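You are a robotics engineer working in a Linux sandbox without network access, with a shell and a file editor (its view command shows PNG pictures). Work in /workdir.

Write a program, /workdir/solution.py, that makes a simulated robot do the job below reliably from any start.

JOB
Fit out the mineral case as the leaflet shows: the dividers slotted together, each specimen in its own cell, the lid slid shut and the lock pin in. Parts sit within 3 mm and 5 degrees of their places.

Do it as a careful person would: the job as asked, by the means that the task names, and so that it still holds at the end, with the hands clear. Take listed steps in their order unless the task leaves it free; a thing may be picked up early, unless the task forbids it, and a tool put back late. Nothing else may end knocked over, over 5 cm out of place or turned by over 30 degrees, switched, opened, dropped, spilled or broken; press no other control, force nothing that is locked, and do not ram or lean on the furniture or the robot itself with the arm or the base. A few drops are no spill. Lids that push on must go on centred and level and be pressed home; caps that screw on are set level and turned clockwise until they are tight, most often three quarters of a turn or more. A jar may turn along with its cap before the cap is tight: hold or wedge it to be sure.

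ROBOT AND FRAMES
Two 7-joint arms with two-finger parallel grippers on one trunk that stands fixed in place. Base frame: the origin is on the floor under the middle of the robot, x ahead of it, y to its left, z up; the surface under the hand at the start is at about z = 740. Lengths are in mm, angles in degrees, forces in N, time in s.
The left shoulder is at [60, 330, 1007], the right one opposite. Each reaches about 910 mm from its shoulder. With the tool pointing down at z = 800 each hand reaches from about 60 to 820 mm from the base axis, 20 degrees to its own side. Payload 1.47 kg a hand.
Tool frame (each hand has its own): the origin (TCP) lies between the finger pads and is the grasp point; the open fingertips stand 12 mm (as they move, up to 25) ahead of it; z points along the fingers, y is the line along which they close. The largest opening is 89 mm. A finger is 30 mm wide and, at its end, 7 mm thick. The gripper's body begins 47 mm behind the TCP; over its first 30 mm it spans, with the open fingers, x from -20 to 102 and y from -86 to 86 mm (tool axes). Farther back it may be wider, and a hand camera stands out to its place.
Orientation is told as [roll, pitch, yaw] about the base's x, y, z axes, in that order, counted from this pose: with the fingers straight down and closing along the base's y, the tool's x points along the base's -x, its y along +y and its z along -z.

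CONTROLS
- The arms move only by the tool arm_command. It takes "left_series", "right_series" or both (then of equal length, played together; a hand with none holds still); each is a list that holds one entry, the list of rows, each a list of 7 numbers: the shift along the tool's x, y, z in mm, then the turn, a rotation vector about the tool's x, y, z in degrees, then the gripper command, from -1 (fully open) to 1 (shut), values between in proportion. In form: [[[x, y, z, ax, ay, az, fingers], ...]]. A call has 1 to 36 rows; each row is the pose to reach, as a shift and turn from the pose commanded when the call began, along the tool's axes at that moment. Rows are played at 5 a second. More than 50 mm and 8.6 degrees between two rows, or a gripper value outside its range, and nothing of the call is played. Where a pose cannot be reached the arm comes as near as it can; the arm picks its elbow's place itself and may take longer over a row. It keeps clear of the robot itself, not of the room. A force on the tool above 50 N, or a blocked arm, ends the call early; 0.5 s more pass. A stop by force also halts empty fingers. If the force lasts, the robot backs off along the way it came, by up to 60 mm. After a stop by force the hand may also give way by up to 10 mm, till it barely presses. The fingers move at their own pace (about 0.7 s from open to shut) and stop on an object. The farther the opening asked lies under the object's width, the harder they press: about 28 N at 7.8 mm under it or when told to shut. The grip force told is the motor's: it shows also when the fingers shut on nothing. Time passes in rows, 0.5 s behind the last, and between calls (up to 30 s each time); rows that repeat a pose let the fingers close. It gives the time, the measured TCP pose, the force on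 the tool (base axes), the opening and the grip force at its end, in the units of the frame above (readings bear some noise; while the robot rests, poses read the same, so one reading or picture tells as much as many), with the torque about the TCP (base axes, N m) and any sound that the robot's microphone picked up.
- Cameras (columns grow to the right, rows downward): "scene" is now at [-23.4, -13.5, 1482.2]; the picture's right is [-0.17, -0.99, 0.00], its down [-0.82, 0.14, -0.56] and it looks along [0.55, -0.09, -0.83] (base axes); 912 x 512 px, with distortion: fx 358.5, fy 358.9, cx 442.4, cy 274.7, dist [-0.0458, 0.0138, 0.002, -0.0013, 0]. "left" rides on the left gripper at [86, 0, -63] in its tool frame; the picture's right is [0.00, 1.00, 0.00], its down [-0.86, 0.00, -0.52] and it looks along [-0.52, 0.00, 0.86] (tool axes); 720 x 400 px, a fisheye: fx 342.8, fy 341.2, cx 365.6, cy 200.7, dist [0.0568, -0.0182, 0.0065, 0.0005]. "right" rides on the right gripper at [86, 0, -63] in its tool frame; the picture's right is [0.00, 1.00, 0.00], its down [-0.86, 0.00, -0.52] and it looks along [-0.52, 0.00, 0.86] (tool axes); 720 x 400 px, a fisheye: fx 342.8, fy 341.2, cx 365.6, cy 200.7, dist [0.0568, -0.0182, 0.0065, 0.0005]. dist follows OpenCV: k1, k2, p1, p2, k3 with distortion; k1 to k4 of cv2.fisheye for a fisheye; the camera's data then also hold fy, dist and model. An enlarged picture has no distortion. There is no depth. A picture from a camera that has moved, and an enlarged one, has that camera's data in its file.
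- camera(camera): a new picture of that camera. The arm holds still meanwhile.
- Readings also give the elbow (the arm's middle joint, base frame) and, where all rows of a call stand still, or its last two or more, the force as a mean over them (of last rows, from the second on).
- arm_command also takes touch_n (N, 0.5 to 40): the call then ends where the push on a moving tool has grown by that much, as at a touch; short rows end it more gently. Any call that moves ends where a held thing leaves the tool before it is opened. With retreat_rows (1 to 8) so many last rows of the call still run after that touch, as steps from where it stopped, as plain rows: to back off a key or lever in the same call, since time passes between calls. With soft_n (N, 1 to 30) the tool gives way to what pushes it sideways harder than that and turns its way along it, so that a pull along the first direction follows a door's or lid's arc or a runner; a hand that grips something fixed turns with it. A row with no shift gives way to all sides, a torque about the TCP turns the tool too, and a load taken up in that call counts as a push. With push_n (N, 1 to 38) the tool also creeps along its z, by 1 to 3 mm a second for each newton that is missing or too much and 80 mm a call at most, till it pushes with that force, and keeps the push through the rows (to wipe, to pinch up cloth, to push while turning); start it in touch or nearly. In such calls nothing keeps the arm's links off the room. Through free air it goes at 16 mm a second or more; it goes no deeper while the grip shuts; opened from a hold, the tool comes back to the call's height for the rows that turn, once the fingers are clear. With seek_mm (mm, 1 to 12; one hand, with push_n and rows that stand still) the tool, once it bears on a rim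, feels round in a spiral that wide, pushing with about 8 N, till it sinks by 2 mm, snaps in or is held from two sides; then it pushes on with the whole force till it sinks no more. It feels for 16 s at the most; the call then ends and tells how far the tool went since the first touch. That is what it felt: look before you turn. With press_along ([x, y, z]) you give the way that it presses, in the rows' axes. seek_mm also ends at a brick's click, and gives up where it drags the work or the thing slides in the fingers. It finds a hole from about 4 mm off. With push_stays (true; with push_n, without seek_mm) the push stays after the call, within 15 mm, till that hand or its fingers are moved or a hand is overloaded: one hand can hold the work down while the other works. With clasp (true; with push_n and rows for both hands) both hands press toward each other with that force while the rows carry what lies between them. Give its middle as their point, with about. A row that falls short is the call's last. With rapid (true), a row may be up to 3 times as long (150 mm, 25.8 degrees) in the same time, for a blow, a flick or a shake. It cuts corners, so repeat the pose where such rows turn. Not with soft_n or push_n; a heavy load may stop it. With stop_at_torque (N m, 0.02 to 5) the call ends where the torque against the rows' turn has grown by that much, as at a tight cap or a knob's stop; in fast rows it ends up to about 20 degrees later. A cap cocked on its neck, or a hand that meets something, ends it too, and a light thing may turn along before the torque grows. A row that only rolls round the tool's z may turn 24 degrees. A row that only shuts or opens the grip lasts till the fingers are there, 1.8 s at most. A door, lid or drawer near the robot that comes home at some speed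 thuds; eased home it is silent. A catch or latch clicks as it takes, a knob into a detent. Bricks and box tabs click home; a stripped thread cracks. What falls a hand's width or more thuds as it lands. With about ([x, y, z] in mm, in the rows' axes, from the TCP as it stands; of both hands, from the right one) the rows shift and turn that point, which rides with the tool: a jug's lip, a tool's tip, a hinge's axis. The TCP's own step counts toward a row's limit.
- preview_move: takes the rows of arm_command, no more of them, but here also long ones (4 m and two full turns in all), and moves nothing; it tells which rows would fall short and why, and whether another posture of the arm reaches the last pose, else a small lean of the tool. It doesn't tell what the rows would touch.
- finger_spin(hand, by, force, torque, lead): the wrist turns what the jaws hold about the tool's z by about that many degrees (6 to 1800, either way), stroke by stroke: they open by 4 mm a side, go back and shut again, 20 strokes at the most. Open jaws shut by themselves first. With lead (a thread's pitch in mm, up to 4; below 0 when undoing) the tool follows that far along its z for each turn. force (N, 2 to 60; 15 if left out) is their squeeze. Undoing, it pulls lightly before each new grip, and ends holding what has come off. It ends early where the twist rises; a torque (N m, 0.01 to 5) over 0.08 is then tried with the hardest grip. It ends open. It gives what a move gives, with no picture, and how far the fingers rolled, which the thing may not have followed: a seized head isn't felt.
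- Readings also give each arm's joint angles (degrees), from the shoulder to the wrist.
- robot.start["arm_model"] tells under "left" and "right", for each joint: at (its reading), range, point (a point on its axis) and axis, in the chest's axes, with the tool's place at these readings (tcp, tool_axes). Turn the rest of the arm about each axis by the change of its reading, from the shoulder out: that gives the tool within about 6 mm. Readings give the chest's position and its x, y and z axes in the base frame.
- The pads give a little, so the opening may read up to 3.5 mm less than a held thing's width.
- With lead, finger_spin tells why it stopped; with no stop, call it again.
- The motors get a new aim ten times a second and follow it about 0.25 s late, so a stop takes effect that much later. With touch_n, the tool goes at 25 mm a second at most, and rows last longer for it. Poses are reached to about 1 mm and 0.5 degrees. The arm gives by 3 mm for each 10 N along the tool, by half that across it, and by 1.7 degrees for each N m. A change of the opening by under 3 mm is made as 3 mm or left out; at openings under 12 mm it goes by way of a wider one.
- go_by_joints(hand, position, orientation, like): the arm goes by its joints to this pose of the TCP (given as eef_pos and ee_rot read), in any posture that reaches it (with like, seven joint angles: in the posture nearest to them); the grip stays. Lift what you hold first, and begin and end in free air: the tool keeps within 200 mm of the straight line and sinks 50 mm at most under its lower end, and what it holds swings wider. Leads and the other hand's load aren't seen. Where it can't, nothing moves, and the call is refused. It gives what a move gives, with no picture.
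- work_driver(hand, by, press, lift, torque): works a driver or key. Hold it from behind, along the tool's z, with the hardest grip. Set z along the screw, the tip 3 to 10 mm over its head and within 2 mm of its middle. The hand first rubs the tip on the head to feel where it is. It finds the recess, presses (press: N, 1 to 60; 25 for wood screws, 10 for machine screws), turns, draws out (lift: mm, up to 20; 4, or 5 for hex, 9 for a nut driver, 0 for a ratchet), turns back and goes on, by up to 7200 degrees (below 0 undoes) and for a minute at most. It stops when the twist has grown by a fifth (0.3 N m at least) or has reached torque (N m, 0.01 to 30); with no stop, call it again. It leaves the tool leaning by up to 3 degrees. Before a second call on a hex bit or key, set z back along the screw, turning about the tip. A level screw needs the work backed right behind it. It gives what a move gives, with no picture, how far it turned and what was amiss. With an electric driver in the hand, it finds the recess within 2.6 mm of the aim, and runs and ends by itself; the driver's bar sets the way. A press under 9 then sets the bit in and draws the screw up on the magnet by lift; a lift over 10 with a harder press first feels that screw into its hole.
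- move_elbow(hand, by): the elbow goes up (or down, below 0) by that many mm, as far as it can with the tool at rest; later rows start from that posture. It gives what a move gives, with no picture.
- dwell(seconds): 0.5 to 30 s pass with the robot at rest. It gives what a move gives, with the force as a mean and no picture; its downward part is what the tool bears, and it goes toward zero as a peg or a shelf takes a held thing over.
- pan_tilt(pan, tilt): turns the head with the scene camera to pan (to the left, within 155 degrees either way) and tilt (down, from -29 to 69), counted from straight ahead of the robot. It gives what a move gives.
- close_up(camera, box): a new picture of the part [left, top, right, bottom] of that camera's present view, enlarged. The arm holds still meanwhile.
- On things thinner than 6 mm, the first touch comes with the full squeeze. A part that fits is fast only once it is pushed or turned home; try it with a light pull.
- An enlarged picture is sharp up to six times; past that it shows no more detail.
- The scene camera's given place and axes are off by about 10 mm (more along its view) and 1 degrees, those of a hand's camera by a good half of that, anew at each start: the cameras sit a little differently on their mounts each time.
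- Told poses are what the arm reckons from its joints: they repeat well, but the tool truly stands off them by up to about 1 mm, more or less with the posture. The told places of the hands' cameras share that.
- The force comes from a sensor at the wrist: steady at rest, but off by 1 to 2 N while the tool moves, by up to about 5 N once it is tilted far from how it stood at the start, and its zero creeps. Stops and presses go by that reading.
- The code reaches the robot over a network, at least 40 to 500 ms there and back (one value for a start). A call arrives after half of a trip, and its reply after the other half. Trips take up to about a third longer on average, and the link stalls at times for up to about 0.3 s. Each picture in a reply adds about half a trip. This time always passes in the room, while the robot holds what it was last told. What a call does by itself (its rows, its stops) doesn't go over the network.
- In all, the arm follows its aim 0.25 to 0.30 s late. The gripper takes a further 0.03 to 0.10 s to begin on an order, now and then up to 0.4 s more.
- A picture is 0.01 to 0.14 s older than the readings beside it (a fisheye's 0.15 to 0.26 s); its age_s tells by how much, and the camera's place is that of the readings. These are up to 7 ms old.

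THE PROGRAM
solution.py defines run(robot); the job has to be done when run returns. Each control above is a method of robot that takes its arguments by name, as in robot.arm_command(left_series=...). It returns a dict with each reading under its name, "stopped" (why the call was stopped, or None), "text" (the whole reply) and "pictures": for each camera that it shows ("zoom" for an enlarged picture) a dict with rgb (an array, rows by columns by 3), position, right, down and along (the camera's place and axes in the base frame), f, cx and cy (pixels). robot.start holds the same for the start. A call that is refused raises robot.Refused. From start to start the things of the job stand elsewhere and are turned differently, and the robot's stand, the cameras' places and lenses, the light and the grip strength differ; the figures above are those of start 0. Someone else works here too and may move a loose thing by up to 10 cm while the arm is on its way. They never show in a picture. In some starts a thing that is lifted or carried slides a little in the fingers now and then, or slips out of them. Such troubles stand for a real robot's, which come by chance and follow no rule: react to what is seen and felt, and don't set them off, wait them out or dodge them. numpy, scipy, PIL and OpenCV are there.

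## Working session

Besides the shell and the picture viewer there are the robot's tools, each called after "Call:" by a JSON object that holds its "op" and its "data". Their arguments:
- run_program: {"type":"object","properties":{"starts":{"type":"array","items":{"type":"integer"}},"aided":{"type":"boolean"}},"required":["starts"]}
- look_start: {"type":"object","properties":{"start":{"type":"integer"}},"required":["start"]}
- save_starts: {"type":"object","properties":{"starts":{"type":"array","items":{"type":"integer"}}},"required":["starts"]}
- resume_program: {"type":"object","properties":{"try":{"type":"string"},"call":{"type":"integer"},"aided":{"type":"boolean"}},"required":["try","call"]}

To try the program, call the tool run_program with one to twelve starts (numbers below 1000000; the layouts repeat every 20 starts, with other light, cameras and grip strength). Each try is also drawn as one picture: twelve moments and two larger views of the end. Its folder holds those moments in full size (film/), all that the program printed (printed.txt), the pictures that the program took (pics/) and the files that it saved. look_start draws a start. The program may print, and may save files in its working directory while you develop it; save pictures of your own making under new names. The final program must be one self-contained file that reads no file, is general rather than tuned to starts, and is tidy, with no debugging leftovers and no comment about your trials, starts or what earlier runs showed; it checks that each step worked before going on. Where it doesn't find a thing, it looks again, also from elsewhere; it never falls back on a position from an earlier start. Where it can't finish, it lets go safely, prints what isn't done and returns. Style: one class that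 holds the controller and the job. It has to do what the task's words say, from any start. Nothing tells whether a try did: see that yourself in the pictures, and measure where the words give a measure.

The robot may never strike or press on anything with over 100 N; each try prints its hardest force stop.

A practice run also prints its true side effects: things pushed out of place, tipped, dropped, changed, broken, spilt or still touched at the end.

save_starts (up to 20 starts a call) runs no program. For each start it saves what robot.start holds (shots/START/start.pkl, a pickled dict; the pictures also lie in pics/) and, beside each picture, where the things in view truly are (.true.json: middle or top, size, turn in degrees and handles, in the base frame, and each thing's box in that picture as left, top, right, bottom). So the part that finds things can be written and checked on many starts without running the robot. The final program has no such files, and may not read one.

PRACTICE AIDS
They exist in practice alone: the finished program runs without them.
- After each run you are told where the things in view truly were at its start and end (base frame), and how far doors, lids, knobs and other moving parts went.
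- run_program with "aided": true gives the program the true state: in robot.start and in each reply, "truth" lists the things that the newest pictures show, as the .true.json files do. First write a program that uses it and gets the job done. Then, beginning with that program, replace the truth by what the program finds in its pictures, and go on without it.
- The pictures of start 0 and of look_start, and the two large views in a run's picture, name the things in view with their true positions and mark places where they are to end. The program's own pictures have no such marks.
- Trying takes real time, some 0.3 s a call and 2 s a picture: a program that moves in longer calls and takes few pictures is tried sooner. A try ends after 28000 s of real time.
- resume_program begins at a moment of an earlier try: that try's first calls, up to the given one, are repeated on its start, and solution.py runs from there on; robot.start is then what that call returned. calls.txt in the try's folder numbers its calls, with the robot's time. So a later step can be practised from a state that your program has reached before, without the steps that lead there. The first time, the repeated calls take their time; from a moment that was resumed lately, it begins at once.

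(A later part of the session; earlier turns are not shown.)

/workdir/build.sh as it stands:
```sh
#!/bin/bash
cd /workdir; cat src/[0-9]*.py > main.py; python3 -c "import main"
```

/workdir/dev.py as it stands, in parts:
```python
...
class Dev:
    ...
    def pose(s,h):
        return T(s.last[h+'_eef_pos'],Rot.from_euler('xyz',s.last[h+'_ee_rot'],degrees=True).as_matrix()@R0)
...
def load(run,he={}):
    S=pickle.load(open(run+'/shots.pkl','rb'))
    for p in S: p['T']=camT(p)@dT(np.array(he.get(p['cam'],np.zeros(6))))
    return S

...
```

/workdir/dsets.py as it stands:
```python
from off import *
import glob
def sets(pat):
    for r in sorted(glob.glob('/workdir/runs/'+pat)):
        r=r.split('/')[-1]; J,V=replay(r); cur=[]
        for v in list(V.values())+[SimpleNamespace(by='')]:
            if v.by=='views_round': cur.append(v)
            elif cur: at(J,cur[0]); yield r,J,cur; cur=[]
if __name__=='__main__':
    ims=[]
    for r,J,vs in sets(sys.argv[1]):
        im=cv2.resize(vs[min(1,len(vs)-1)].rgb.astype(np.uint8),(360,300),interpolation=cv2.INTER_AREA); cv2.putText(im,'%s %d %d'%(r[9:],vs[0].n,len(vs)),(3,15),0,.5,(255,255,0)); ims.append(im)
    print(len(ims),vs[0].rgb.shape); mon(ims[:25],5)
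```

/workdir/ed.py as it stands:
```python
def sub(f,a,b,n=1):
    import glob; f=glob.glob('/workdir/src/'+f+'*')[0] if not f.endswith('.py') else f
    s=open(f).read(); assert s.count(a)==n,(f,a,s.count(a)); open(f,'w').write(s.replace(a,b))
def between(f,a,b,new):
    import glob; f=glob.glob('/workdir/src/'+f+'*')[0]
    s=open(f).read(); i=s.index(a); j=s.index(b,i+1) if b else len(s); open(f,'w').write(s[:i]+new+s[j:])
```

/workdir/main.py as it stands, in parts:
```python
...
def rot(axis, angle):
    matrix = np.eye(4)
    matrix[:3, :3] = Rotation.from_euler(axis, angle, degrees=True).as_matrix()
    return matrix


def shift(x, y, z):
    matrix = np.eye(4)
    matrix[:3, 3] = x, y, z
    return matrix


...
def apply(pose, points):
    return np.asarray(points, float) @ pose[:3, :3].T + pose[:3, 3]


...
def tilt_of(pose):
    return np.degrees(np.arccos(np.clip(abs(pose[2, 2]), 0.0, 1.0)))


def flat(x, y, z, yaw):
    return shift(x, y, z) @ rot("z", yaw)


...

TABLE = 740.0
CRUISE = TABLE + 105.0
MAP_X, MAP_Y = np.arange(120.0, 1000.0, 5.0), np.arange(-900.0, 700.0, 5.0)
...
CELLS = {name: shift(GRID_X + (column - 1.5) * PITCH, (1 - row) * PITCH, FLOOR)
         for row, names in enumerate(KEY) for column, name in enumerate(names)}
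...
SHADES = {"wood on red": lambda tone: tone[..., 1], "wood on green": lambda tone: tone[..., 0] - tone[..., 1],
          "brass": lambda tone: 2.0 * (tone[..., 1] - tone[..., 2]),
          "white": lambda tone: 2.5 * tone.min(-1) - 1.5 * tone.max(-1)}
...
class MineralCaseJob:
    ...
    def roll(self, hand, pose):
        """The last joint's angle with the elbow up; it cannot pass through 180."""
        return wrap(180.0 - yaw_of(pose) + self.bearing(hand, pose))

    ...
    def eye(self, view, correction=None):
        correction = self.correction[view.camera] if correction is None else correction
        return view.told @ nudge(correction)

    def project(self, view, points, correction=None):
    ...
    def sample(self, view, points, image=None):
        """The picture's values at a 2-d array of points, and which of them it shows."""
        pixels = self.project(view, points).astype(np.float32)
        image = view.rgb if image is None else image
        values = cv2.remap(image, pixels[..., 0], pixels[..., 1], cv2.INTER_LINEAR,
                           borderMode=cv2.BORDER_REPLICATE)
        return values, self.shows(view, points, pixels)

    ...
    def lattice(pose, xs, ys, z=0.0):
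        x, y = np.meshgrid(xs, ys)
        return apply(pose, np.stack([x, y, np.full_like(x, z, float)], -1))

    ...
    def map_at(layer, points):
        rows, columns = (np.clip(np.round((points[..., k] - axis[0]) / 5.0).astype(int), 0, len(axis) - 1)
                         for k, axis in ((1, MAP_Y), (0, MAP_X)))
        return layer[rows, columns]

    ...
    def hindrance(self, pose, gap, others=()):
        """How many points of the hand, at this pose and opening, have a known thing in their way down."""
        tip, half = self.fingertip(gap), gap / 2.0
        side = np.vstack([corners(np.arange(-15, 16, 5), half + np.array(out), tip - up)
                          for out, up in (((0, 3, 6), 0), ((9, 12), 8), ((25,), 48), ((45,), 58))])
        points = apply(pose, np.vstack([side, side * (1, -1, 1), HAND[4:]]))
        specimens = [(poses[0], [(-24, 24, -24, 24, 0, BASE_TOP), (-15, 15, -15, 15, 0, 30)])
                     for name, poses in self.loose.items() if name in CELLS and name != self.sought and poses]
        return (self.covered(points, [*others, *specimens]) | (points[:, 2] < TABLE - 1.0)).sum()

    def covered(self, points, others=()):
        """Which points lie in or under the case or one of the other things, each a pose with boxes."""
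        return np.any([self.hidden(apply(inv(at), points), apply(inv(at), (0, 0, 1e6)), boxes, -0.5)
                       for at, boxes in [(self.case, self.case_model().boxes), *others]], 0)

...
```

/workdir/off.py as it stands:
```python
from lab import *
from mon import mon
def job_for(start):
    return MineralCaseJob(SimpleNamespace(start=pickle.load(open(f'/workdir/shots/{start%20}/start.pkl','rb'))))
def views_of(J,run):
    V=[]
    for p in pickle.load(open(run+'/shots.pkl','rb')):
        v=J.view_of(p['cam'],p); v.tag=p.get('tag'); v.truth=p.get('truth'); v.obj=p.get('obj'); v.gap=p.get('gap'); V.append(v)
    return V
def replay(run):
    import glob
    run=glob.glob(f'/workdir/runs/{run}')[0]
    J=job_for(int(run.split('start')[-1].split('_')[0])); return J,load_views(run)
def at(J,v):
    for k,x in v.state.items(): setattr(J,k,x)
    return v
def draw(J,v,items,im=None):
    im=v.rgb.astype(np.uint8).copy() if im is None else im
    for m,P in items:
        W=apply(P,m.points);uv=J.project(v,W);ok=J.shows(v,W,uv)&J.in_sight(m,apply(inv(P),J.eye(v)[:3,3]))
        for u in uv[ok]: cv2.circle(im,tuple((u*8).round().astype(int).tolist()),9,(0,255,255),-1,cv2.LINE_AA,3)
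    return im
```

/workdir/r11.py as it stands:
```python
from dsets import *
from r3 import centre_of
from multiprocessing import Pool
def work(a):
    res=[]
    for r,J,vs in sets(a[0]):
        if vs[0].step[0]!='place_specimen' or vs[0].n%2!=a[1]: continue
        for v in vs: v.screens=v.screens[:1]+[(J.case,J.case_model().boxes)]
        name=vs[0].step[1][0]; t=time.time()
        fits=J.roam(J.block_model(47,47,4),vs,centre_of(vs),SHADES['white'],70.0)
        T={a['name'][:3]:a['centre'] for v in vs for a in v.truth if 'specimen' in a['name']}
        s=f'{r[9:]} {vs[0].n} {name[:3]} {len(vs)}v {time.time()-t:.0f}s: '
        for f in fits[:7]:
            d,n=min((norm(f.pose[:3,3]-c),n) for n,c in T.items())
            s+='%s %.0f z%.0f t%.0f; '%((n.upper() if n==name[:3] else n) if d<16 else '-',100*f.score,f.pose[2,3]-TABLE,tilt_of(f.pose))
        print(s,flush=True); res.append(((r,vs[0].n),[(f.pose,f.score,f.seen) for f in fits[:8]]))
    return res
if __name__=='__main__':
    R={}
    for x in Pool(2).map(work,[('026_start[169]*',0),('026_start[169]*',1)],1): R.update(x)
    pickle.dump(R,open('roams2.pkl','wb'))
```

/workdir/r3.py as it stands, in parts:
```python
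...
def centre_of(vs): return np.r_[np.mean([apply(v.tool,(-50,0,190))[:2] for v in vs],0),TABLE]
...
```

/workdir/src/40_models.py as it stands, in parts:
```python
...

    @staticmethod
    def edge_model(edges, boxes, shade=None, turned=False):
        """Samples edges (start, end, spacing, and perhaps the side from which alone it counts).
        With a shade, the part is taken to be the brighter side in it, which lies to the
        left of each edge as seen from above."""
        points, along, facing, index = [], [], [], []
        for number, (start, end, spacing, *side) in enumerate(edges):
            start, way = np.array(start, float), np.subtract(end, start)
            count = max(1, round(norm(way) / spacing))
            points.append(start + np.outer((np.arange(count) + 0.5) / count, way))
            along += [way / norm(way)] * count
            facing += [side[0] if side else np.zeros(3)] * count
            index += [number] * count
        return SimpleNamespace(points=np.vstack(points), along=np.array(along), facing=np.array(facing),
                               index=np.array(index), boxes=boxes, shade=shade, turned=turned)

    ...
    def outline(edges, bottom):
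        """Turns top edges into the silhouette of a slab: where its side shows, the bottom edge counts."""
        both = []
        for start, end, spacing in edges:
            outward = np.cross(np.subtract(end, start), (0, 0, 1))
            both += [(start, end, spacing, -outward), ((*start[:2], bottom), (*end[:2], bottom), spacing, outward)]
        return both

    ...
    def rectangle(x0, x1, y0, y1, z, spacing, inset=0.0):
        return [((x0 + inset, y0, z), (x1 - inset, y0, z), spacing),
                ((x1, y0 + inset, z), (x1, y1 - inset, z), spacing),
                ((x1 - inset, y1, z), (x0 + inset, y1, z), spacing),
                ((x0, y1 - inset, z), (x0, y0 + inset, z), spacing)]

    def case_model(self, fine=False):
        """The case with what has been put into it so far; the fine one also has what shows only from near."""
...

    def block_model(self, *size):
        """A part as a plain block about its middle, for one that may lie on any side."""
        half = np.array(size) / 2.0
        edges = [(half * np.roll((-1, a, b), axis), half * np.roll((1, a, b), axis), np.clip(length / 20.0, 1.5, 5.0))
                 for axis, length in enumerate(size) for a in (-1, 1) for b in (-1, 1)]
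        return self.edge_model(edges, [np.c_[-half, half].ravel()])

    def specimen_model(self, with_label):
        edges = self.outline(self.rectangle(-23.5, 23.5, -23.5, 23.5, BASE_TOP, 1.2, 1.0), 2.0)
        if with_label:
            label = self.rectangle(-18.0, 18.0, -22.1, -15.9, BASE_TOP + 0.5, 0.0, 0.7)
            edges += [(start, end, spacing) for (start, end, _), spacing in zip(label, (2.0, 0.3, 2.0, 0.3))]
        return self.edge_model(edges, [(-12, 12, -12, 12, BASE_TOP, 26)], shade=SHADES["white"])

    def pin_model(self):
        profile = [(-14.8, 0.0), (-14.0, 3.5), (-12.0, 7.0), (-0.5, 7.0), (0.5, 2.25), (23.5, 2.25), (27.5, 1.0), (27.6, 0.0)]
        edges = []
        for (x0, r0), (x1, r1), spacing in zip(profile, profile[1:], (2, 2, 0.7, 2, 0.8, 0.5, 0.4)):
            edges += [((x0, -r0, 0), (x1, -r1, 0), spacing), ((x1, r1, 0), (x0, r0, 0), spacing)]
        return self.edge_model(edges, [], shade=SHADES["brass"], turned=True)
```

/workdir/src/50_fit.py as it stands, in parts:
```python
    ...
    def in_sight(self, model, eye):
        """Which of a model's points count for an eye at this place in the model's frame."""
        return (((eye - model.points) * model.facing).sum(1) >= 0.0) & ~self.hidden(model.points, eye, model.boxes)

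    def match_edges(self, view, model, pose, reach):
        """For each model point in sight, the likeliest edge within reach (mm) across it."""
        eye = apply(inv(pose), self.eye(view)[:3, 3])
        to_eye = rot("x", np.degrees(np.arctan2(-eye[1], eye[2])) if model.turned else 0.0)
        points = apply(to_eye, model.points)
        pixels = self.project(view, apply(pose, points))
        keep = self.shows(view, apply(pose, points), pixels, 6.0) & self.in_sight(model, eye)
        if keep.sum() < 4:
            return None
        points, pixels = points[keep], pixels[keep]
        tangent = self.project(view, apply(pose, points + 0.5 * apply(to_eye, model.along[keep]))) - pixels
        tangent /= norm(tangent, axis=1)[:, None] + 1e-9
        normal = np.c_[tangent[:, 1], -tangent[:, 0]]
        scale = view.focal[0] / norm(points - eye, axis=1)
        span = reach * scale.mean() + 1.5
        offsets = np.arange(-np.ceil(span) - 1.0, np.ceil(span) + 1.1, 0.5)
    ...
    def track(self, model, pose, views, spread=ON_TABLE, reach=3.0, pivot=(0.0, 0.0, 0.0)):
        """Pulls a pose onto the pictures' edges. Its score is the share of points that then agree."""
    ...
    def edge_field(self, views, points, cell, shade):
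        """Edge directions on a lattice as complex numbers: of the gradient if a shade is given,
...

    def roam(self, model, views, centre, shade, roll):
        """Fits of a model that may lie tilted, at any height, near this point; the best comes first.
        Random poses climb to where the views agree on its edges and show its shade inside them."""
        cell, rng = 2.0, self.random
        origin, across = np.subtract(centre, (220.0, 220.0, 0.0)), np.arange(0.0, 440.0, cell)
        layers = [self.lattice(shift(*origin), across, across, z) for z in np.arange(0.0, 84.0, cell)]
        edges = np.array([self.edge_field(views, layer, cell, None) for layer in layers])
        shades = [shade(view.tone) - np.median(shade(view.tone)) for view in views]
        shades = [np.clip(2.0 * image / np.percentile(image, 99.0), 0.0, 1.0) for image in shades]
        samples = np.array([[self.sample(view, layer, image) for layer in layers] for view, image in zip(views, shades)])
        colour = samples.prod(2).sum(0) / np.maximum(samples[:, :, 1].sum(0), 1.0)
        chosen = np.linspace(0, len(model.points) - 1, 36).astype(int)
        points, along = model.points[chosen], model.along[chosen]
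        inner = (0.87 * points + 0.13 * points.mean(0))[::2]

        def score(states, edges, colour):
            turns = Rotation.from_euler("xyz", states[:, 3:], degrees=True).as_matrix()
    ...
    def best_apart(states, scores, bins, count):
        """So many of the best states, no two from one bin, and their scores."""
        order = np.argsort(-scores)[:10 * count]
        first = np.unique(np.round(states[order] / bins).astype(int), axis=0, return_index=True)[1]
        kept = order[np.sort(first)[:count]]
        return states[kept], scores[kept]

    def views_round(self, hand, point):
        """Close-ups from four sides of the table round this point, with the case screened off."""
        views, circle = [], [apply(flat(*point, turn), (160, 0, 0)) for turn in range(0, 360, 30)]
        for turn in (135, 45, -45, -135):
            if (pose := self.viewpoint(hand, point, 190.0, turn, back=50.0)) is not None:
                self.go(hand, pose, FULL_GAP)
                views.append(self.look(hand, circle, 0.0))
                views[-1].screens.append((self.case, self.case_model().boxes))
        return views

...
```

```bash
cd /workdir && python3 - <<'E'
from ed import *
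between('40','    def block_model(','    def specimen_model(','''    def plate_model(self, length, width, shade):
        """A divider or a specimen's base as a plain plate about its middle, for one that may lie on any side."""
        edges = [(start, end, np.clip(norm(np.subtract(end, start)) / 25.0, 1.5, 5.0))
                 for start, end, _ in self.rectangle(-length / 2.0, length / 2.0, -width / 2.0, width / 2.0, 2.0, 0.0, 1.0)]
        return self.edge_model(self.outline(edges, -2.0), [], SHADES[shade], symmetry=180.0)

''')
sub('40','shade=None, turned=False)','shade=None, symmetry=720.0)')
sub('40','turned=turned','symmetry=symmetry')
sub('40','turned=True','symmetry=1.0')
sub('40','''left of each edge as seen from above."""''','''left of each edge as seen from above. The symmetry is the turn about x after which it looks the same."""''')
sub('50','''        to_eye = rot("x", np.degrees(np.arctan2(-eye[1], eye[2])) if model.turned else 0.0)
''','''        to_eye = rot("x", model.symmetry * round(np.degrees(np.arctan2(-eye[1], eye[2])) / model.symmetry))
''')
sub('50','& self.in_sight(model, eye)\n','& self.in_sight(model, apply(to_eye.T, eye))\n')
sub('50','def roam(self, model, views, centre, shade, roll):','def roam(self, model, views, centre, roll):')
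sub('50','''        shades = [shade(view.tone) - np.median(shade(view.tone)) for view in views]
''','''        shades = [model.shade(view.tone) - np.median(model.shade(view.tone)) for view in views]
''')
E
./build.sh; sed -i "s/J.roam(J.block_model(47,47,4),vs,centre_of(vs),SHADES\['white'\],70.0)/J.roam(J.plate_model(47,47,'white'),vs,centre_of(vs),70.0)/" r11.py; time python3 r11.py
```

```text
17 153 pyr 4v 13s: sul 76 z4 t1; qua 75 z5 t1; PYR 70 z23 t61; gal 69 z5 t4; cal 67 z5 t5; - 67 z5 t4; gar 66 z5 t5; 
17 222 qua 4v 13s: sul 79 z4 t1; - 69 z4 t1; pyr 67 z23 t62; obs 64 z6 t5; lap 61 z7 t2; gal 59 z5 t5; QUA 58 z5 t5; 
17 276 lap 4v 14s: gal 80 z6 t4; qua 70 z5 t1; mal 69 z34 t0; cal 65 z6 t4; - 65 z6 t4; LAP 63 z22 t58; - 50 z63 t42; 
17 185 mal 4v 15s: MAL 78 z32 t1; ame 74 z6 t5; - 72 z5 t1; gar 68 z6 t4; - 31 z8 t3; - 29 z7 t1; - 17 z34 t0; 
17 330 obs 4v 13s: sul 71 z4 t1; OBS 67 z5 t3; qua 65 z6 t4; pyr 63 z24 t62; gal 62 z6 t5; - 51 z9 t2; - 48 z14 t38; 
17 251 gar 4v 15s: ame 80 z5 t1; mal 75 z31 t1; - 51 z46 t70; - 26 z10 t7; - 23 z9 t3; - 22 z9 t2; - 22 z9 t1; 
17 382 ame 4v 15s: cal 70 z5 t3; lap 70 z24 t59; - 67 z7 t4; mal 59 z32 t2; - 39 z6 t3; - 38 z52 t31; lap 36 z1 t13; 
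17 301 cal 4v 15s: qua 75 z4 t1; - 70 z6 t4; gal 69 z6 t4; ame 69 z6 t4; mal 67 z33 t4; sul 65 z4 t1; CAL 65 z6 t4; 
17 430 rho 4v 15s: qua 78 z5 t1; - 75 z5 t1; lap 57 z22 t57; - 40 z55 t2; - 39 z71 t86; cal 38 z14 t10; - 36 z-1 t4; 
17 353 sul 4v 15s: pyr 88 z23 t62; SUL 78 z5 t1; qua 73 z6 t4; obs 70 z5 t1; - 68 z6 t4; cal 56 z7 t1; - 47 z18 t18; 
9 222 gar 4v 15s: GAR 77 z31 t1; gal 62 z2 t4; - 52 z8 t6; - 44 z10 t11; - 41 z9 t9; mal 40 z30 t10; - 35 z35 t1; 
17 455 ama 4v 15s: qua 73 z6 t4; - 67 z5 t1; cal 65 z6 t4; gal 49 z29 t3; mal 45 z33 t4; - 45 z26 t63; - 44 z30 t77; 
9 290 obs 4v 16s: gal 65 z5 t4; cal 64 z25 t1; gar 63 z31 t2; - 51 z7 t1; - 51 z7 t1; - 51 z8 t0; - 51 z7 t1; 
6 223 gar 4v 16s: lap 68 z6 t5; sul 63 z5 t5; cal 61 z5 t0; ame 59 z8 t5; mal 57 z27 t6; pyr 56 z21 t12; qua 46 z20 t9; 
9 197 qua 4v 15s: QUA 90 z4 t0; - 70 z5 t5; obs 56 z5 t5; - 46 z70 t44; - 41 z26 t84; - 39 z14 t31; - 38 z62 t30; 
real	1m58.748s
user	3m34.914s
sys	0m2.368s
```

```bash
cd /workdir && cat > r12.py <<'E'
from dsets import *
ims=[]
def block(J,*size):
    half = np.array(size) / 2.0
    edges = [(half * np.roll((-1, a, b), axis), half * np.roll((1, a, b), axis), np.clip(length / 20.0, 1.5, 5.0)) for axis, length in enumerate(size) for a in (-1, 1) for b in (-1, 1)]
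    return J.edge_model(edges, [np.c_[-half, half].ravel()])
def top(J,shade): return J.edge_model(J.rectangle(-23.5,23.5,-23.5,23.5,2,1.8,1),[(-12,12,-12,12,2,22)],shade,180.)
if __name__=='__main__':
  for r,J,vs in sets('026_start[169]*'):
    if (r[9:],vs[0].n) not in(('17',251),('6',223),('9',290)): continue
    for v in vs: v.screens=v.screens[:1]+[(J.case,J.case_model().boxes)]
    a=[a for v in vs for a in v.truth if vs[0].step[1][0] in a['name']][-1]
    for nm,m in (('block',block(J,47,47,4)),('plate',J.plate_model(47,47,'white')),('top',top(J,SHADES['white']))):
        F=[J.track(m,flat(*a['centre'],a['yaw'])@rot('xy',(rx,ry))@shift(0,0,-10),vs,(10,10,10,15,10,10),2.5) for rx in range(-30,31,10) for ry in range(-30,31,10)]
        f=max(F,key=lambda f:f.score); print(r,nm,ps(f.pose),'%.2f/%d'%(f.score,f.seen),sum(g.score>f.score-.1 for g in F))
    for v in vs: ims.append(cv2.resize(cv2.getRectSubPix(draw(J,v,[(m,f.pose)]),(250,250),tuple(map(float,J.project(v,f.pose[:3,3])))),(350,350)))
  mon(ims,4)
E
python3 r12.py
```

```text
026_start17 block (525.7 -227.8 772.6 | yaw -112.01 tilt 42.4) 0.53/520 4
026_start17 plate (526.9 -227.3 773.9 | yaw -113.75 tilt 45.6) 0.83/395 3
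026_start17 top (525.7 -227.7 772.4 | yaw -112.01 tilt 41.4) 0.64/336 4
026_start6 block (489.4 -136.0 763.3 | yaw -0.53 tilt 33.9) 0.59/383 9
026_start6 plate (490.4 -135.9 764.7 | yaw -0.60 tilt 39.5) 0.85/315 3
026_start6 top (489.4 -136.0 763.3 | yaw -0.62 tilt 34.0) 0.76/260 3
026_start9 block (469.6 -226.8 763.7 | yaw -91.22 tilt 37.7) 0.70/391 2
026_start9 plate (469.2 -228.0 765.6 | yaw -91.45 tilt 32.1) 0.56/309 5
026_start9 top (469.4 -227.5 764.7 | yaw -91.26 tilt 25.2) 0.57/276 9
```

View /workdir/pics/a.png

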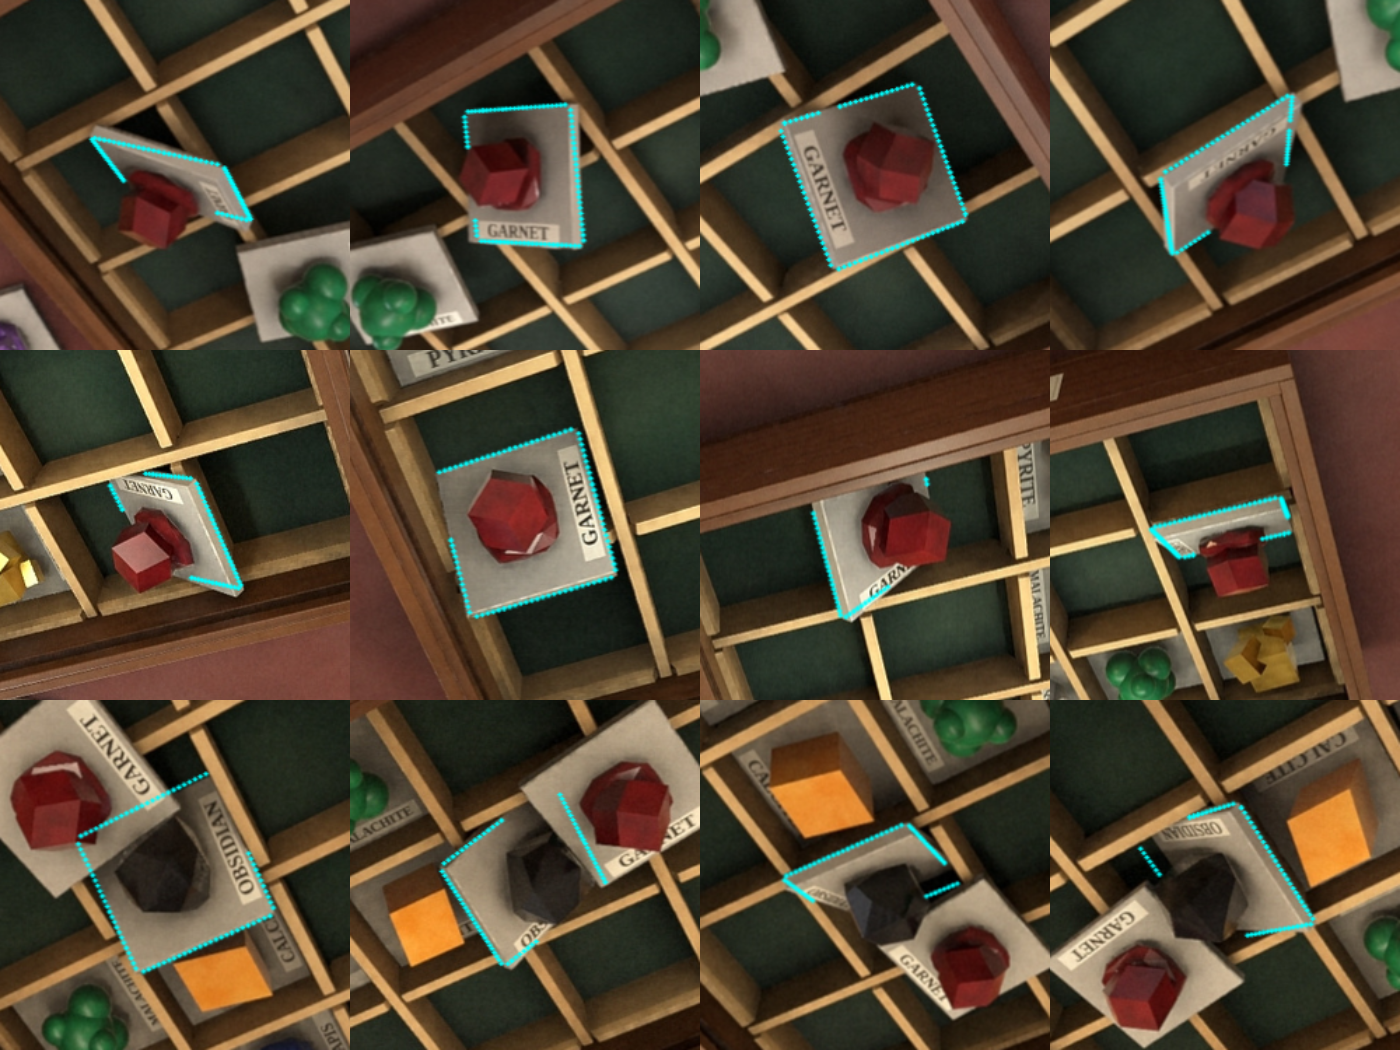

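```bash
cd /workdir && python3 - <<'E'
from ed import *
between('50','    def roam(','    @staticmethod\n    def best_apart','''    def roam(self, model, views, centre):
        """Poses of a plate that may lie tilted, at any height, near this point; the best comes first.
        Random poses climb to where the views agree on its edges and show its shade inside them."""
        cell, rng = 2.0, self.random
        origin, across = np.subtract(centre, (220.0, 220.0, 0.0)), np.arange(0.0, 440.0, cell)
        layers = [self.lattice(shift(*origin), across, across, z) for z in np.arange(0.0, 84.0, cell)]
        edges = np.array([self.edge_field(views, layer, cell, None) for layer in layers])
        samples = np.array([[self.sample(view, layer, tint) for layer in layers]
                            for view, tint in zip(views, self.tints(model, views))])
        colour = samples.prod(2).sum(0) / np.maximum(samples[:, :, 1].sum(0), 1.0)
        chosen = np.linspace(0, len(model.points) - 1, 36).astype(int)
        points, along = model.points[chosen], model.along[chosen]

        def score(states, edges, colour):
            turns = Rotation.from_euler("xyz", states[:, 3:], degrees=True).as_matrix()
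            at, inside = ((turns @ spots.T + (states[:, :3] - origin)[..., None]) / cell for spots in (points, 0.87 * points[::2]))
            ways = turns @ along.T
            field, tint = (volume[tuple(np.clip(np.rint(spots[:, 2 - k]).astype(int), 0, volume.shape[k] - 1) for k in range(3))]
                           for volume, spots in ((edges, at), (colour, inside)))
            return (TW * tint.mean(1) - (field * (ways[:, 0] - 1j * ways[:, 1]) ** 2).real.mean(1)
                    + 0.2 * np.minimum(at[:, 2].min(1) + 1.0, 0.0))

        count, degrees = 400000, np.minimum(np.degrees(1.0 / points.max(0)[[1, 0, 0]]), 6.0)
        states = np.c_[centre + rng.uniform((-160, -160, -2), (160, 160, 60), (count, 3)),
                       rng.normal(0.0, (70.0, 12.0), (count, 2)), rng.uniform(0.0, 360.0, count)]
        for blur, keep, steps in ((2.0, 12000, 12), (1.0, 3000, 30), (0.3, 800, 60)):
            volumes = [ndimage.gaussian_filter(volume, (0, blur, blur)) for volume in (edges, colour)]
            scores = np.concatenate([score(part, *volumes) for part in np.array_split(states, 40)])
            states, scores = self.best_apart(states, scores, (20, 20, 10, 45, 10, 12), keep)
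            for _ in range(steps):
                step = rng.normal(0.0, 0.6 + 1.7 * blur, states.shape) * (rng.random(states.shape) < 0.45)
                way = rng.choice((1.0, 6.0), len(states)) * step[:, 0] + 1j * step[:, 1]
                way *= np.exp(1j * np.radians(states[:, 5]))
                trial = states + np.c_[way.real, way.imag, 1.5 * step[:, 2], step[:, 3:] * degrees]
                trial_scores = score(trial, *volumes)
                better = trial_scores > scores
                states[better], scores[better] = trial[better], trial_scores[better]
        return [shift(*state[:3]) @ rot("xyz", state[3:])
                for state in self.best_apart(states, scores, (12, 12, 6, 1e4, 1e4, 1e4), 80)[0]]

    @staticmethod
    def tints(model, views):
        """For each view, how much its pixels have of the model's shade, from 0 to 1."""
        shades = [model.shade(view.tone) - np.median(model.shade(view.tone)) for view in views]
        return [np.clip(2.0 * image / np.percentile(image, 99.0), 0.0, 1.0) for image in shades]

    def polish(self, model, views, poses, things):
        """Fits of a plate from these rough poses, the best first and no two in one place. A fit counts
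        less if little of it is seen, if it lacks the plate's shade, or if it overlaps known things."""
        size, tints = model.points.max(0), self.tints(model, views)

        def fitted(pose):
            fit = self.track(model, pose, views, (10, 10, 10, 15, 10, 10), 2.5)
            ring, core = (apply(fit.pose, scale * model.points[None]) for scale in (0.87, 0.5))
            tint = np.hstack([tint[shown] for tint, shown in map(self.sample, views, [ring] * len(views), tints)])
            fit.score *= (fit.seen / (fit.seen + 40.0) * min(1.0, tint.sum() / (0.6 * len(tint) + 1.0))
                          * (1.0 - self.covered(core[0], things).mean()))
            return fit

        fits, kept = [fitted(pose) for pose in poses], []
        slides = [shift(x, 0, 0) for x in np.arange(-48.0, 49.0, 4.0)] if size[0] > 4.0 * size[1] else []
        for round in range(3):
            if round:
                jolts = map(nudge, self.random.normal(0.0, (1.5, 1.5, 2.0, *(150.0 / size[[1, 0]]), 1.0), (16, 6)))
                fits = kept + [fitted(fit.pose @ jolt) for jolt in [*jolts] + slides * (round == 1) for fit in kept[:5]]
            kept = []
            for fit in sorted(fits, key=lambda fit: -fit.score):
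                offsets = (abs(apply(inv(other.pose), fit.pose[:3, 3])) for other in kept)
                if all(x > size[0] or np.hypot(y, z) > size[1] for x, y, z in offsets):
                    kept.append(fit)
        return kept

''')
sub('00','TABLE = 740.0\n','TW = 0.3\nTABLE = 740.0\n')
sub('60','''        return (self.covered(points, [*others, *specimens])''','''        return (self.covered(points, [(self.case, self.case_model().boxes), *others, *specimens])''')
sub('60','''    def covered(self, points, others=()):
        """Which points lie in or under the case or one of the other things, each a pose with boxes."""''','''    def covered(self, points, things):
        """Which points lie in or under one of these things, each a pose with boxes."""''')
sub('60','''                       for at, boxes in [(self.case, self.case_model().boxes), *others]], 0)''','''                       for at, boxes in things], 0)''')
E
./build.sh
cat > r11.py <<'E'
from dsets import *
from r3 import centre_of
from multiprocessing import Pool
main.TW=float(sys.argv[1])
def work(a):
    res=[]
    for r,J,vs in sets(a[0]):
        if vs[0].step[0]!='place_specimen' or vs[0].n%2!=a[1]: continue
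        name=vs[0].step[1][0]; t=time.time()
        things=[(J.case,J.case_model().boxes)]+[(p[0],[(-24,24,-24,24,0,6),(-15,15,-15,15,0,30)]) for n,p in J.loose.items() if n in CELLS and n!=name and p]
        things+=[(flat(*b['centre'][:2],TABLE,b['yaw']),things[-1][1]) for b in vs[-1].truth if 'specimen' in b['name'] and name not in b['name'] and b['centre'][2]<757]
        for v in vs: v.screens=v.screens[:1]+things
        m=J.plate_model(47,47,'white'); P=J.roam(m,vs,centre_of(vs)); t1=time.time()
        fits=J.polish(m,vs,P,things)
        T={a['name'][:3]:a['centre'] for v in vs for a in v.truth if 'specimen' in a['name']}
        s=f'{r[9:]} {vs[0].n} {name[:3]} {t1-t:.0f}+{time.time()-t1:.0f}s: '
        for f in fits[:5]:
            d,n=min((norm(f.pose[:3,3]-c),n) for n,c in T.items())
            s+='%s %.0f z%.0f t%.0f; '%((n.upper() if n==name[:3] else n) if d<16 else '-',100*f.score,f.pose[2,3]-TABLE,tilt_of(f.pose))
        print(s,flush=True); res.append(((r,vs[0].n),[(f.pose,f.score,f.seen) for f in fits[:8]]))
    return res
if __name__=='__main__':
    R={}
    for x in Pool(2).map(work,[('026_start[169]*',0),('026_start[169]*',1)],1): R.update(x)
    pickle.dump(R,open('roams2.pkl','wb'))
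E
time python3 r11.py 0.6
```

```text
17 222 qua 17+17s: QUA 69 z4 t2; - 44 z69 t51; pyr 31 z23 t63; - 19 z7 t41; gar 18 z21 t20; 
17 153 pyr 18+18s: PYR 70 z23 t61; - 46 z27 t70; - 41 z-0 t16; - 34 z30 t51; gar 8 z10 t13; 
17 276 lap 16+17s: mal 69 z34 t0; LAP 65 z21 t59; - 51 z63 t43; - 44 z6 t1; - 38 z10 t27; 
17 185 mal 18+21s: MAL 78 z32 t1; - 33 z8 t2; - 31 z8 t3; - 30 z6 t1; - 28 z9 t3; 
17 330 obs 15+17s: OBS 75 z5 t0; - 43 z82 t37; - 34 z26 t49; - 30 z38 t59; - 29 z16 t4; 
17 251 gar 16+17s: mal 76 z31 t1; - 72 z42 t76; - 60 z71 t69; - 58 z43 t77; - 58 z44 t69; 
17 382 ame 13+15s: mal 62 z31 t2; - 57 z60 t67; - 46 z7 t1; - 44 z8 t2; lap 36 z22 t60; 
17 301 cal 15+16s: mal 72 z31 t2; CAL 69 z5 t4; - 50 z0 t43; - 44 z15 t42; - 37 z33 t8; 
17 430 rho 12+13s: - 77 z5 t1; - 44 z81 t86; - 41 z55 t2; - 39 z30 t74; - 36 z-1 t4; 
17 353 sul 14+16s: SUL 78 z5 t1; - 65 z164 t64; - 56 z91 t68; - 53 z43 t61; - 50 z129 t68; 
9 222 gar 16+18s: GAR 79 z31 t2; - 61 z65 t72; - 57 z8 t4; - 54 z7 t2; - 52 z42 t72; 
9 290 obs 13+17s: gar 68 z31 t2; OBS 65 z24 t38; - 63 z34 t76; - 56 z7 t0; - 54 z7 t1; 
17 455 ama 21+30s: - 76 z7 t4; cal 54 z7 t5; - 46 z60 t84; - 45 z26 t63; - 44 z30 t89; 
6 223 gar 15+17s: GAR 76 z25 t39; - 62 z18 t31; - 48 z6 t2; - 40 z9 t6; - 33 z11 t8; 
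9 197 qua 17+19s: QUA 91 z4 t0; - 44 z26 t84; - 39 z6 t4; - 38 z60 t84; - 38 z14 t33; 
real	4m49.703s
user	8m4.053s
sys	0m2.207s
```

```bash
cd /workdir && cat > r13.py <<'E'
from dsets import *
R=pickle.load(open('roams2.pkl','rb')); ims=[]
for r,J,vs in sets('026_start[169]*'):
    if (r[9:],vs[0].n) not in(('17',251),('9',222),('17',382)): continue
    m=J.plate_model(47,47,'white')
    for v in vs:
        v.screens=v.screens[:1]+[(J.case,J.case_model().boxes)]
        ims.append(cv2.resize(draw(J,v,[(m,P) for P,s,n in R[r,vs[0].n][1:3]]),(350,350),interpolation=cv2.INTER_AREA))
mon(ims,4)
E
python3 r13.py
```

```text
(no output)
```

View /workdir/pics/a.png

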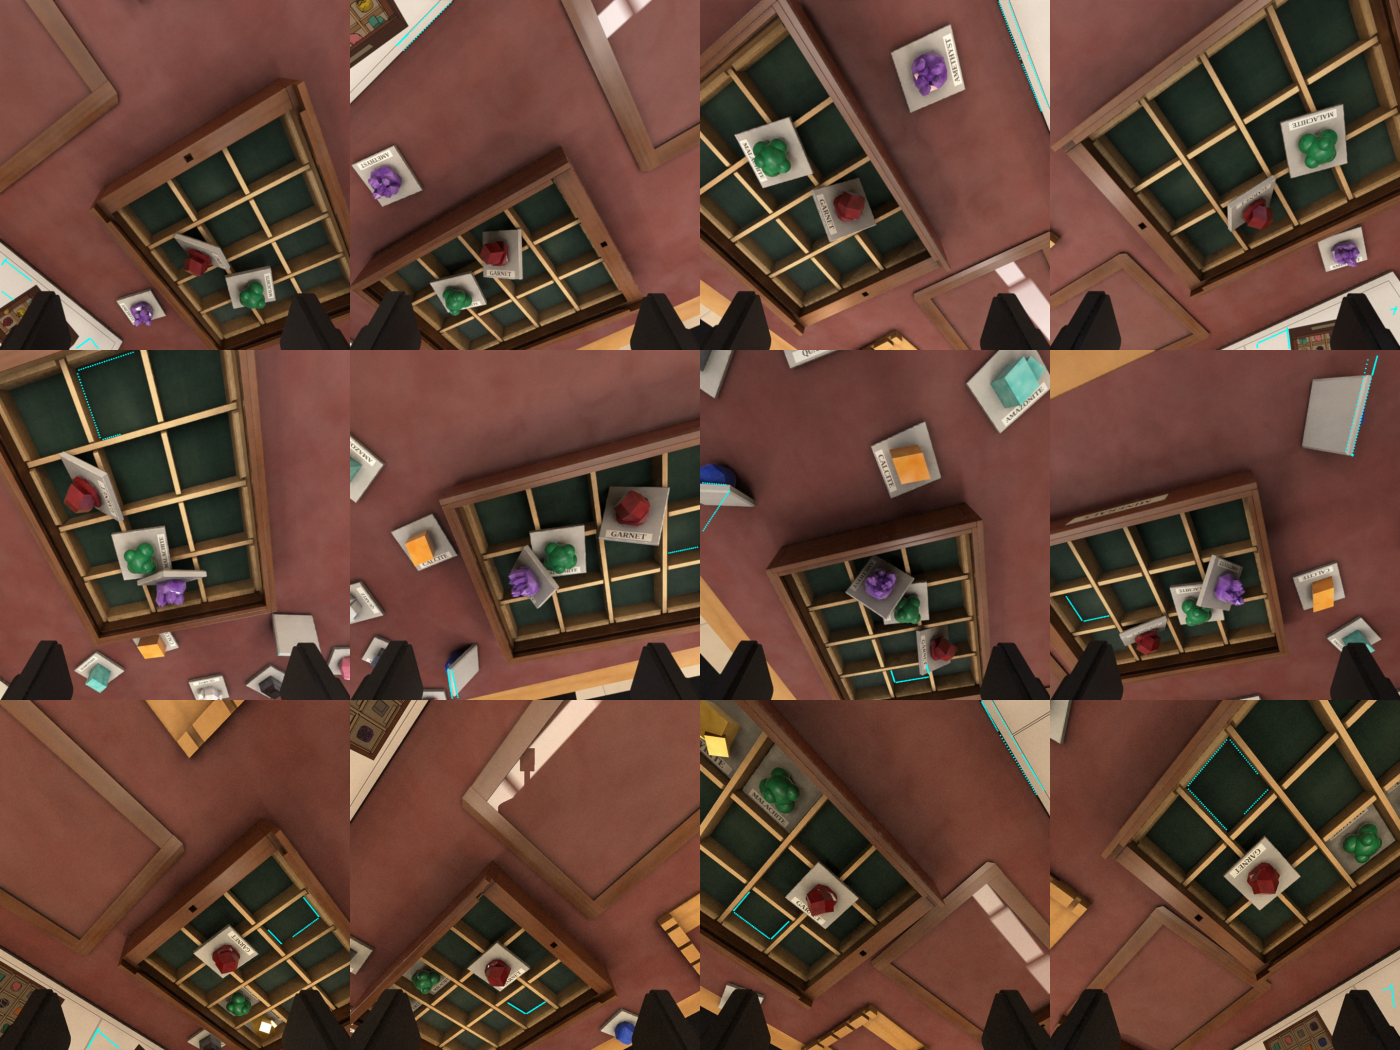

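```bash
cd /workdir && cat > r14.py <<'E'
from dsets import *
from r3 import centre_of
import glob
main.TW=float(sys.argv[1])
G={('17',251):(526.9,-227.3,773.9),('6',223):(490.4,-135.9,764.7),('9',290):(469.6,-226.8,763.7),('17',382):(500,-126,778)}
for r,J,vs in sets('026_start[169]*'):
    if (r[9:],vs[0].n) not in G: continue
    g=np.array(G[r[9:],vs[0].n]); name=vs[0].step[1][0]
    things=[(J.case,J.case_model().boxes)]+[(flat(*b['centre'][:2],TABLE,b['yaw']),[(-24,24,-24,24,0,6),(-15,15,-15,15,0,30)]) for b in vs[-1].truth if 'specimen' in b['name'] and name not in b['name'] and b['centre'][2]<757]
    for v in vs: v.screens=v.screens[:1]+things
    orig=J.best_apart
    def ba(st,sc,bins,n):
        a,b=orig(st,sc,bins,n); near=norm(a[:,:3]-g,axis=1)<7; T=np.array([tilt_of(rot('xyz',s[3:])) for s in a[near][:3]])
        print('  keep',n,'best %.2f last %.2f'%(b[0],b[-1]),'near',near.sum(),np.flatnonzero(near)[:3],b[near][:3].round(2),T.round()); return a,b
    J.best_apart=ba; print(r,vs[0].n); P=J.roam(J.plate_model(47,47,'white'),vs,centre_of(vs)); del J.best_apart
    print('  ',[p[:3,3].round().astype(int).tolist() for p in P[:80:10]])
E
python3 r14.py 0.6
```

```text
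026_start17 251
  keep 12000 best 0.74 last 0.23 near 49 [145 229 291] [0.49 0.46 0.44] [38.  9. 23.]
  keep 3000 best 1.06 last 0.44 near 48 [343 366 497] [0.65 0.64 0.61] [47. 49. 38.]
  keep 800 best 1.37 last 0.74 near 4 [446 448 567] [0.81 0.81 0.78] [37. 42. 38.]
  keep 80 best 1.50 last 0.87 near 1 [54] [0.91] [43.]
   [[646, -184, 750], [647, -185, 760], [703, -200, 773], [705, -204, 767], [650, -186, 760], [510, -153, 761], [697, -291, 812], [702, -266, 785]]
026_start17 382
  keep 12000 best 0.78 last 0.26 near 47 [260 357 392] [0.48 0.47 0.46] [52. 10. 24.]
  keep 3000 best 1.09 last 0.48 near 30 [ 527 1025 1058] [0.63 0.57 0.57] [46. 19. 71.]
  keep 800 best 1.44 last 0.74 near 0 [] [] []
  keep 80 best 1.48 last 0.86 near 0 [] [] []
   [[553, -36, 750], [509, -160, 777], [644, -7, 753], [437, -221, 766], [442, -165, 772], [537, -280, 771], [639, -18, 760], [511, -159, 787]]
026_start6 223
  keep 12000 best 0.67 last 0.26 near 45 [ 88 164 385] [0.54 0.51 0.46] [51. 65. 28.]
  keep 3000 best 1.00 last 0.47 near 47 [ 61 152 184] [0.78 0.72 0.7 ] [37. 48. 37.]
  keep 800 best 1.36 last 0.73 near 27 [230 282 287] [0.9  0.87 0.87] [37. 44. 41.]
  keep 80 best 1.44 last 0.88 near 4 [33 34 62] [0.99 0.98 0.92] [23. 39. 41.]
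   [[349, -127, 750], [560, -137, 766], [556, -245, 771], [558, -137, 774], [495, -139, 778], [450, -246, 768], [504, -246, 755], [550, -240, 777]]
026_start9 290
  keep 12000 best 0.77 last 0.29 near 74 [32 83 86] [0.58 0.54 0.54] [46.  3. 12.]
  keep 3000 best 1.08 last 0.49 near 72 [102 229 278] [0.75 0.7  0.68] [43. 52. 37.]
  keep 800 best 1.36 last 0.77 near 18 [488 504 525] [0.84 0.84 0.83] [42. 43. 44.]
  keep 80 best 1.45 last 0.90 near 1 [77] [0.91] [41.]
   [[609, -141, 750], [526, -187, 763], [560, -29, 746], [417, -187, 767], [608, -136, 761], [476, -232, 777], [416, -293, 748], [526, -296, 766]]
```

```bash
cd /workdir && python3 - <<'E'
from ed import *
between('50','    @staticmethod\n    def best_apart','    def views_round','''    @staticmethod
    def best_apart(states, scores, count):
        """So many of the best states, and their scores; the more of them share a place, the less they count."""
        places = np.round(states[:, :2] / 25.0) @ (1000.0, 1.0)
        order = np.lexsort((-scores, places))
        rank = np.arange(len(order)) - np.searchsorted(places[order], places[order])
        kept = order[np.argsort(0.15 * np.log1p(rank) - scores[order])[:count]]
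        return states[kept], scores[kept]

''')
sub('50','self.best_apart(states, scores, (20, 20, 10, 45, 10, 12), keep)','self.best_apart(states, scores, keep)')
sub('50','''        return [shift(*state[:3]) @ rot("xyz", state[3:])
                for state in self.best_apart(states, scores, (12, 12, 6, 1e4, 1e4, 1e4), 80)[0]]''','''        return [shift(*state[:3]) @ rot("xyz", state[3:]) for state in self.best_apart(states, 0.3 * scores, 80)[0]]''')
sub('50','''        chosen = np.linspace(0, len(model.points) - 1, 36)''','''        colour[:, self.map_at(self.to_cards, layers[0]) < 5.0] = -1.0
        chosen = np.linspace(0, len(model.points) - 1, 36)''')
E
./build.sh
cat >> dsets.py <<'E'
def cards(J,r,v):
    import glob
    f=sorted(glob.glob(f'/workdir/runs/{r}/state*.pkl'),key=lambda f:int(f.split('state')[-1][:-4]))[1]; J.to_cards=pickle.load(open(f,'rb'))['to_cards']
E
python3 - <<'E'
s=open('dsets.py').read()
i=s.index("if __name__"); j=s.index("def cards"); s=s[:i]+s[j:]+s[i:j]
s=s.replace("at(J,cur[0]); yield","at(J,cur[0]); cards(J,r,cur[0]); yield"); open('dsets.py','w').write(s)
for f in('r11.py','r14.py'):
    s=open(f).read().replace('(-24,24,-24,24,0,6)','(-26,26,-26,26,0,6)').replace('J.case_model().boxes)]','J.case_model().boxes+[(-120,120,-90,90,0,8.5)])]').replace('def ba(st,sc,bins,n)','def ba(st,sc,n)').replace('orig(st,sc,bins,n)','orig(st,sc,n)'); open(f,'w').write(s)
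E
python3 r14.py 0.6 | grep -E "start|keep 80"; time python3 r11.py 0.6
```

```text
026_start17 251
  keep 800 best 1.42 last 0.72 near 5 [ 71 310 626] [0.8  0.72 0.7 ] [39. 33. 46.]
  keep 80 best 0.45 last 0.27 near 1 [23] [0.26] [41.]
026_start17 382
  keep 800 best 1.41 last 0.82 near 2 [510 634] [0.73 0.72] [53. 45.]
  keep 80 best 0.44 last 0.28 near 0 [] [] []
026_start6 223
  keep 800 best 1.37 last 0.80 near 4 [121 332 496] [0.71 0.92 0.91] [49. 20. 16.]
  keep 80 best 0.44 last 0.19 near 2 [ 8 54] [0.32 0.22] [18. 51.]
026_start9 290
  keep 800 best 1.38 last 0.91 near 3 [ 38 374 706] [0.91 0.88 0.85] [ 1. 32.  4.]
  keep 80 best 0.43 last 0.29 near 0 [] [] []
17 222 qua 17+17s: QUA 72 z4 t2; - 41 z58 t34; - 38 z52 t14; - 37 z53 t28; pyr 31 z23 t63; 
17 153 pyr 18+19s: PYR 70 z23 t61; - 50 z27 t70; - 47 z50 t34; - 44 z26 t19; - 41 z34 t63; 
17 276 lap 15+16s: mal 69 z34 t0; LAP 65 z21 t59; - 53 z19 t39; - 48 z55 t76; - 36 z74 t84; 
17 185 mal 16+18s: MAL 79 z32 t1; - 53 z6 t40; - 42 z25 t47; - 33 z68 t71; - 33 z51 t90; 
17 330 obs 14+15s: OBS 74 z5 t0; - 50 z89 t39; - 34 z26 t49; - 34 z24 t66; - 31 z87 t68; 
17 251 gar 15+18s: GAR 76 z34 t46; mal 76 z31 t1; - 63 z30 t77; - 57 z43 t77; - 55 z27 t68; 
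17 382 ame 13+15s: mal 61 z32 t2; - 42 z55 t32; - 41 z30 t83; - 40 z42 t31; lap 39 z22 t60; 
17 301 cal 15+16s: mal 71 z31 t2; CAL 69 z5 t4; - 47 z28 t42; - 46 z15 t36; - 44 z66 t72; 
17 430 rho 12+13s: - 76 z5 t1; - 51 z83 t86; - 46 z58 t81; - 43 z50 t78; - 41 z15 t43; 
17 353 sul 13+16s: SUL 78 z5 t1; - 55 z63 t65; - 52 z30 t68; - 46 z29 t82; pyr 39 z23 t62; 
9 222 gar 15+17s: GAR 78 z31 t1; - 60 z42 t72; - 56 z12 t44; - 51 z45 t40; - 49 z28 t73; 
9 290 obs 12+15s: gar 68 z31 t2; - 55 z41 t76; - 52 z27 t76; - 50 z7 t42; - 47 z44 t66; 
17 455 ama 19+26s: - 51 z72 t67; - 49 z30 t67; - 46 z30 t77; - 45 z60 t77; - 42 z30 t86; 
6 223 gar 14+14s: GAR 76 z25 t39; - 45 z31 t42; - 44 z1 t1; - 42 z29 t23; - 40 z23 t88; 
9 197 qua 16+18s: QUA 91 z4 t0; - 46 z70 t44; - 41 z12 t25; - 33 z13 t29; - 32 z25 t75; 
real	4m29.986s
user	7m42.841s
sys	0m2.265s
```

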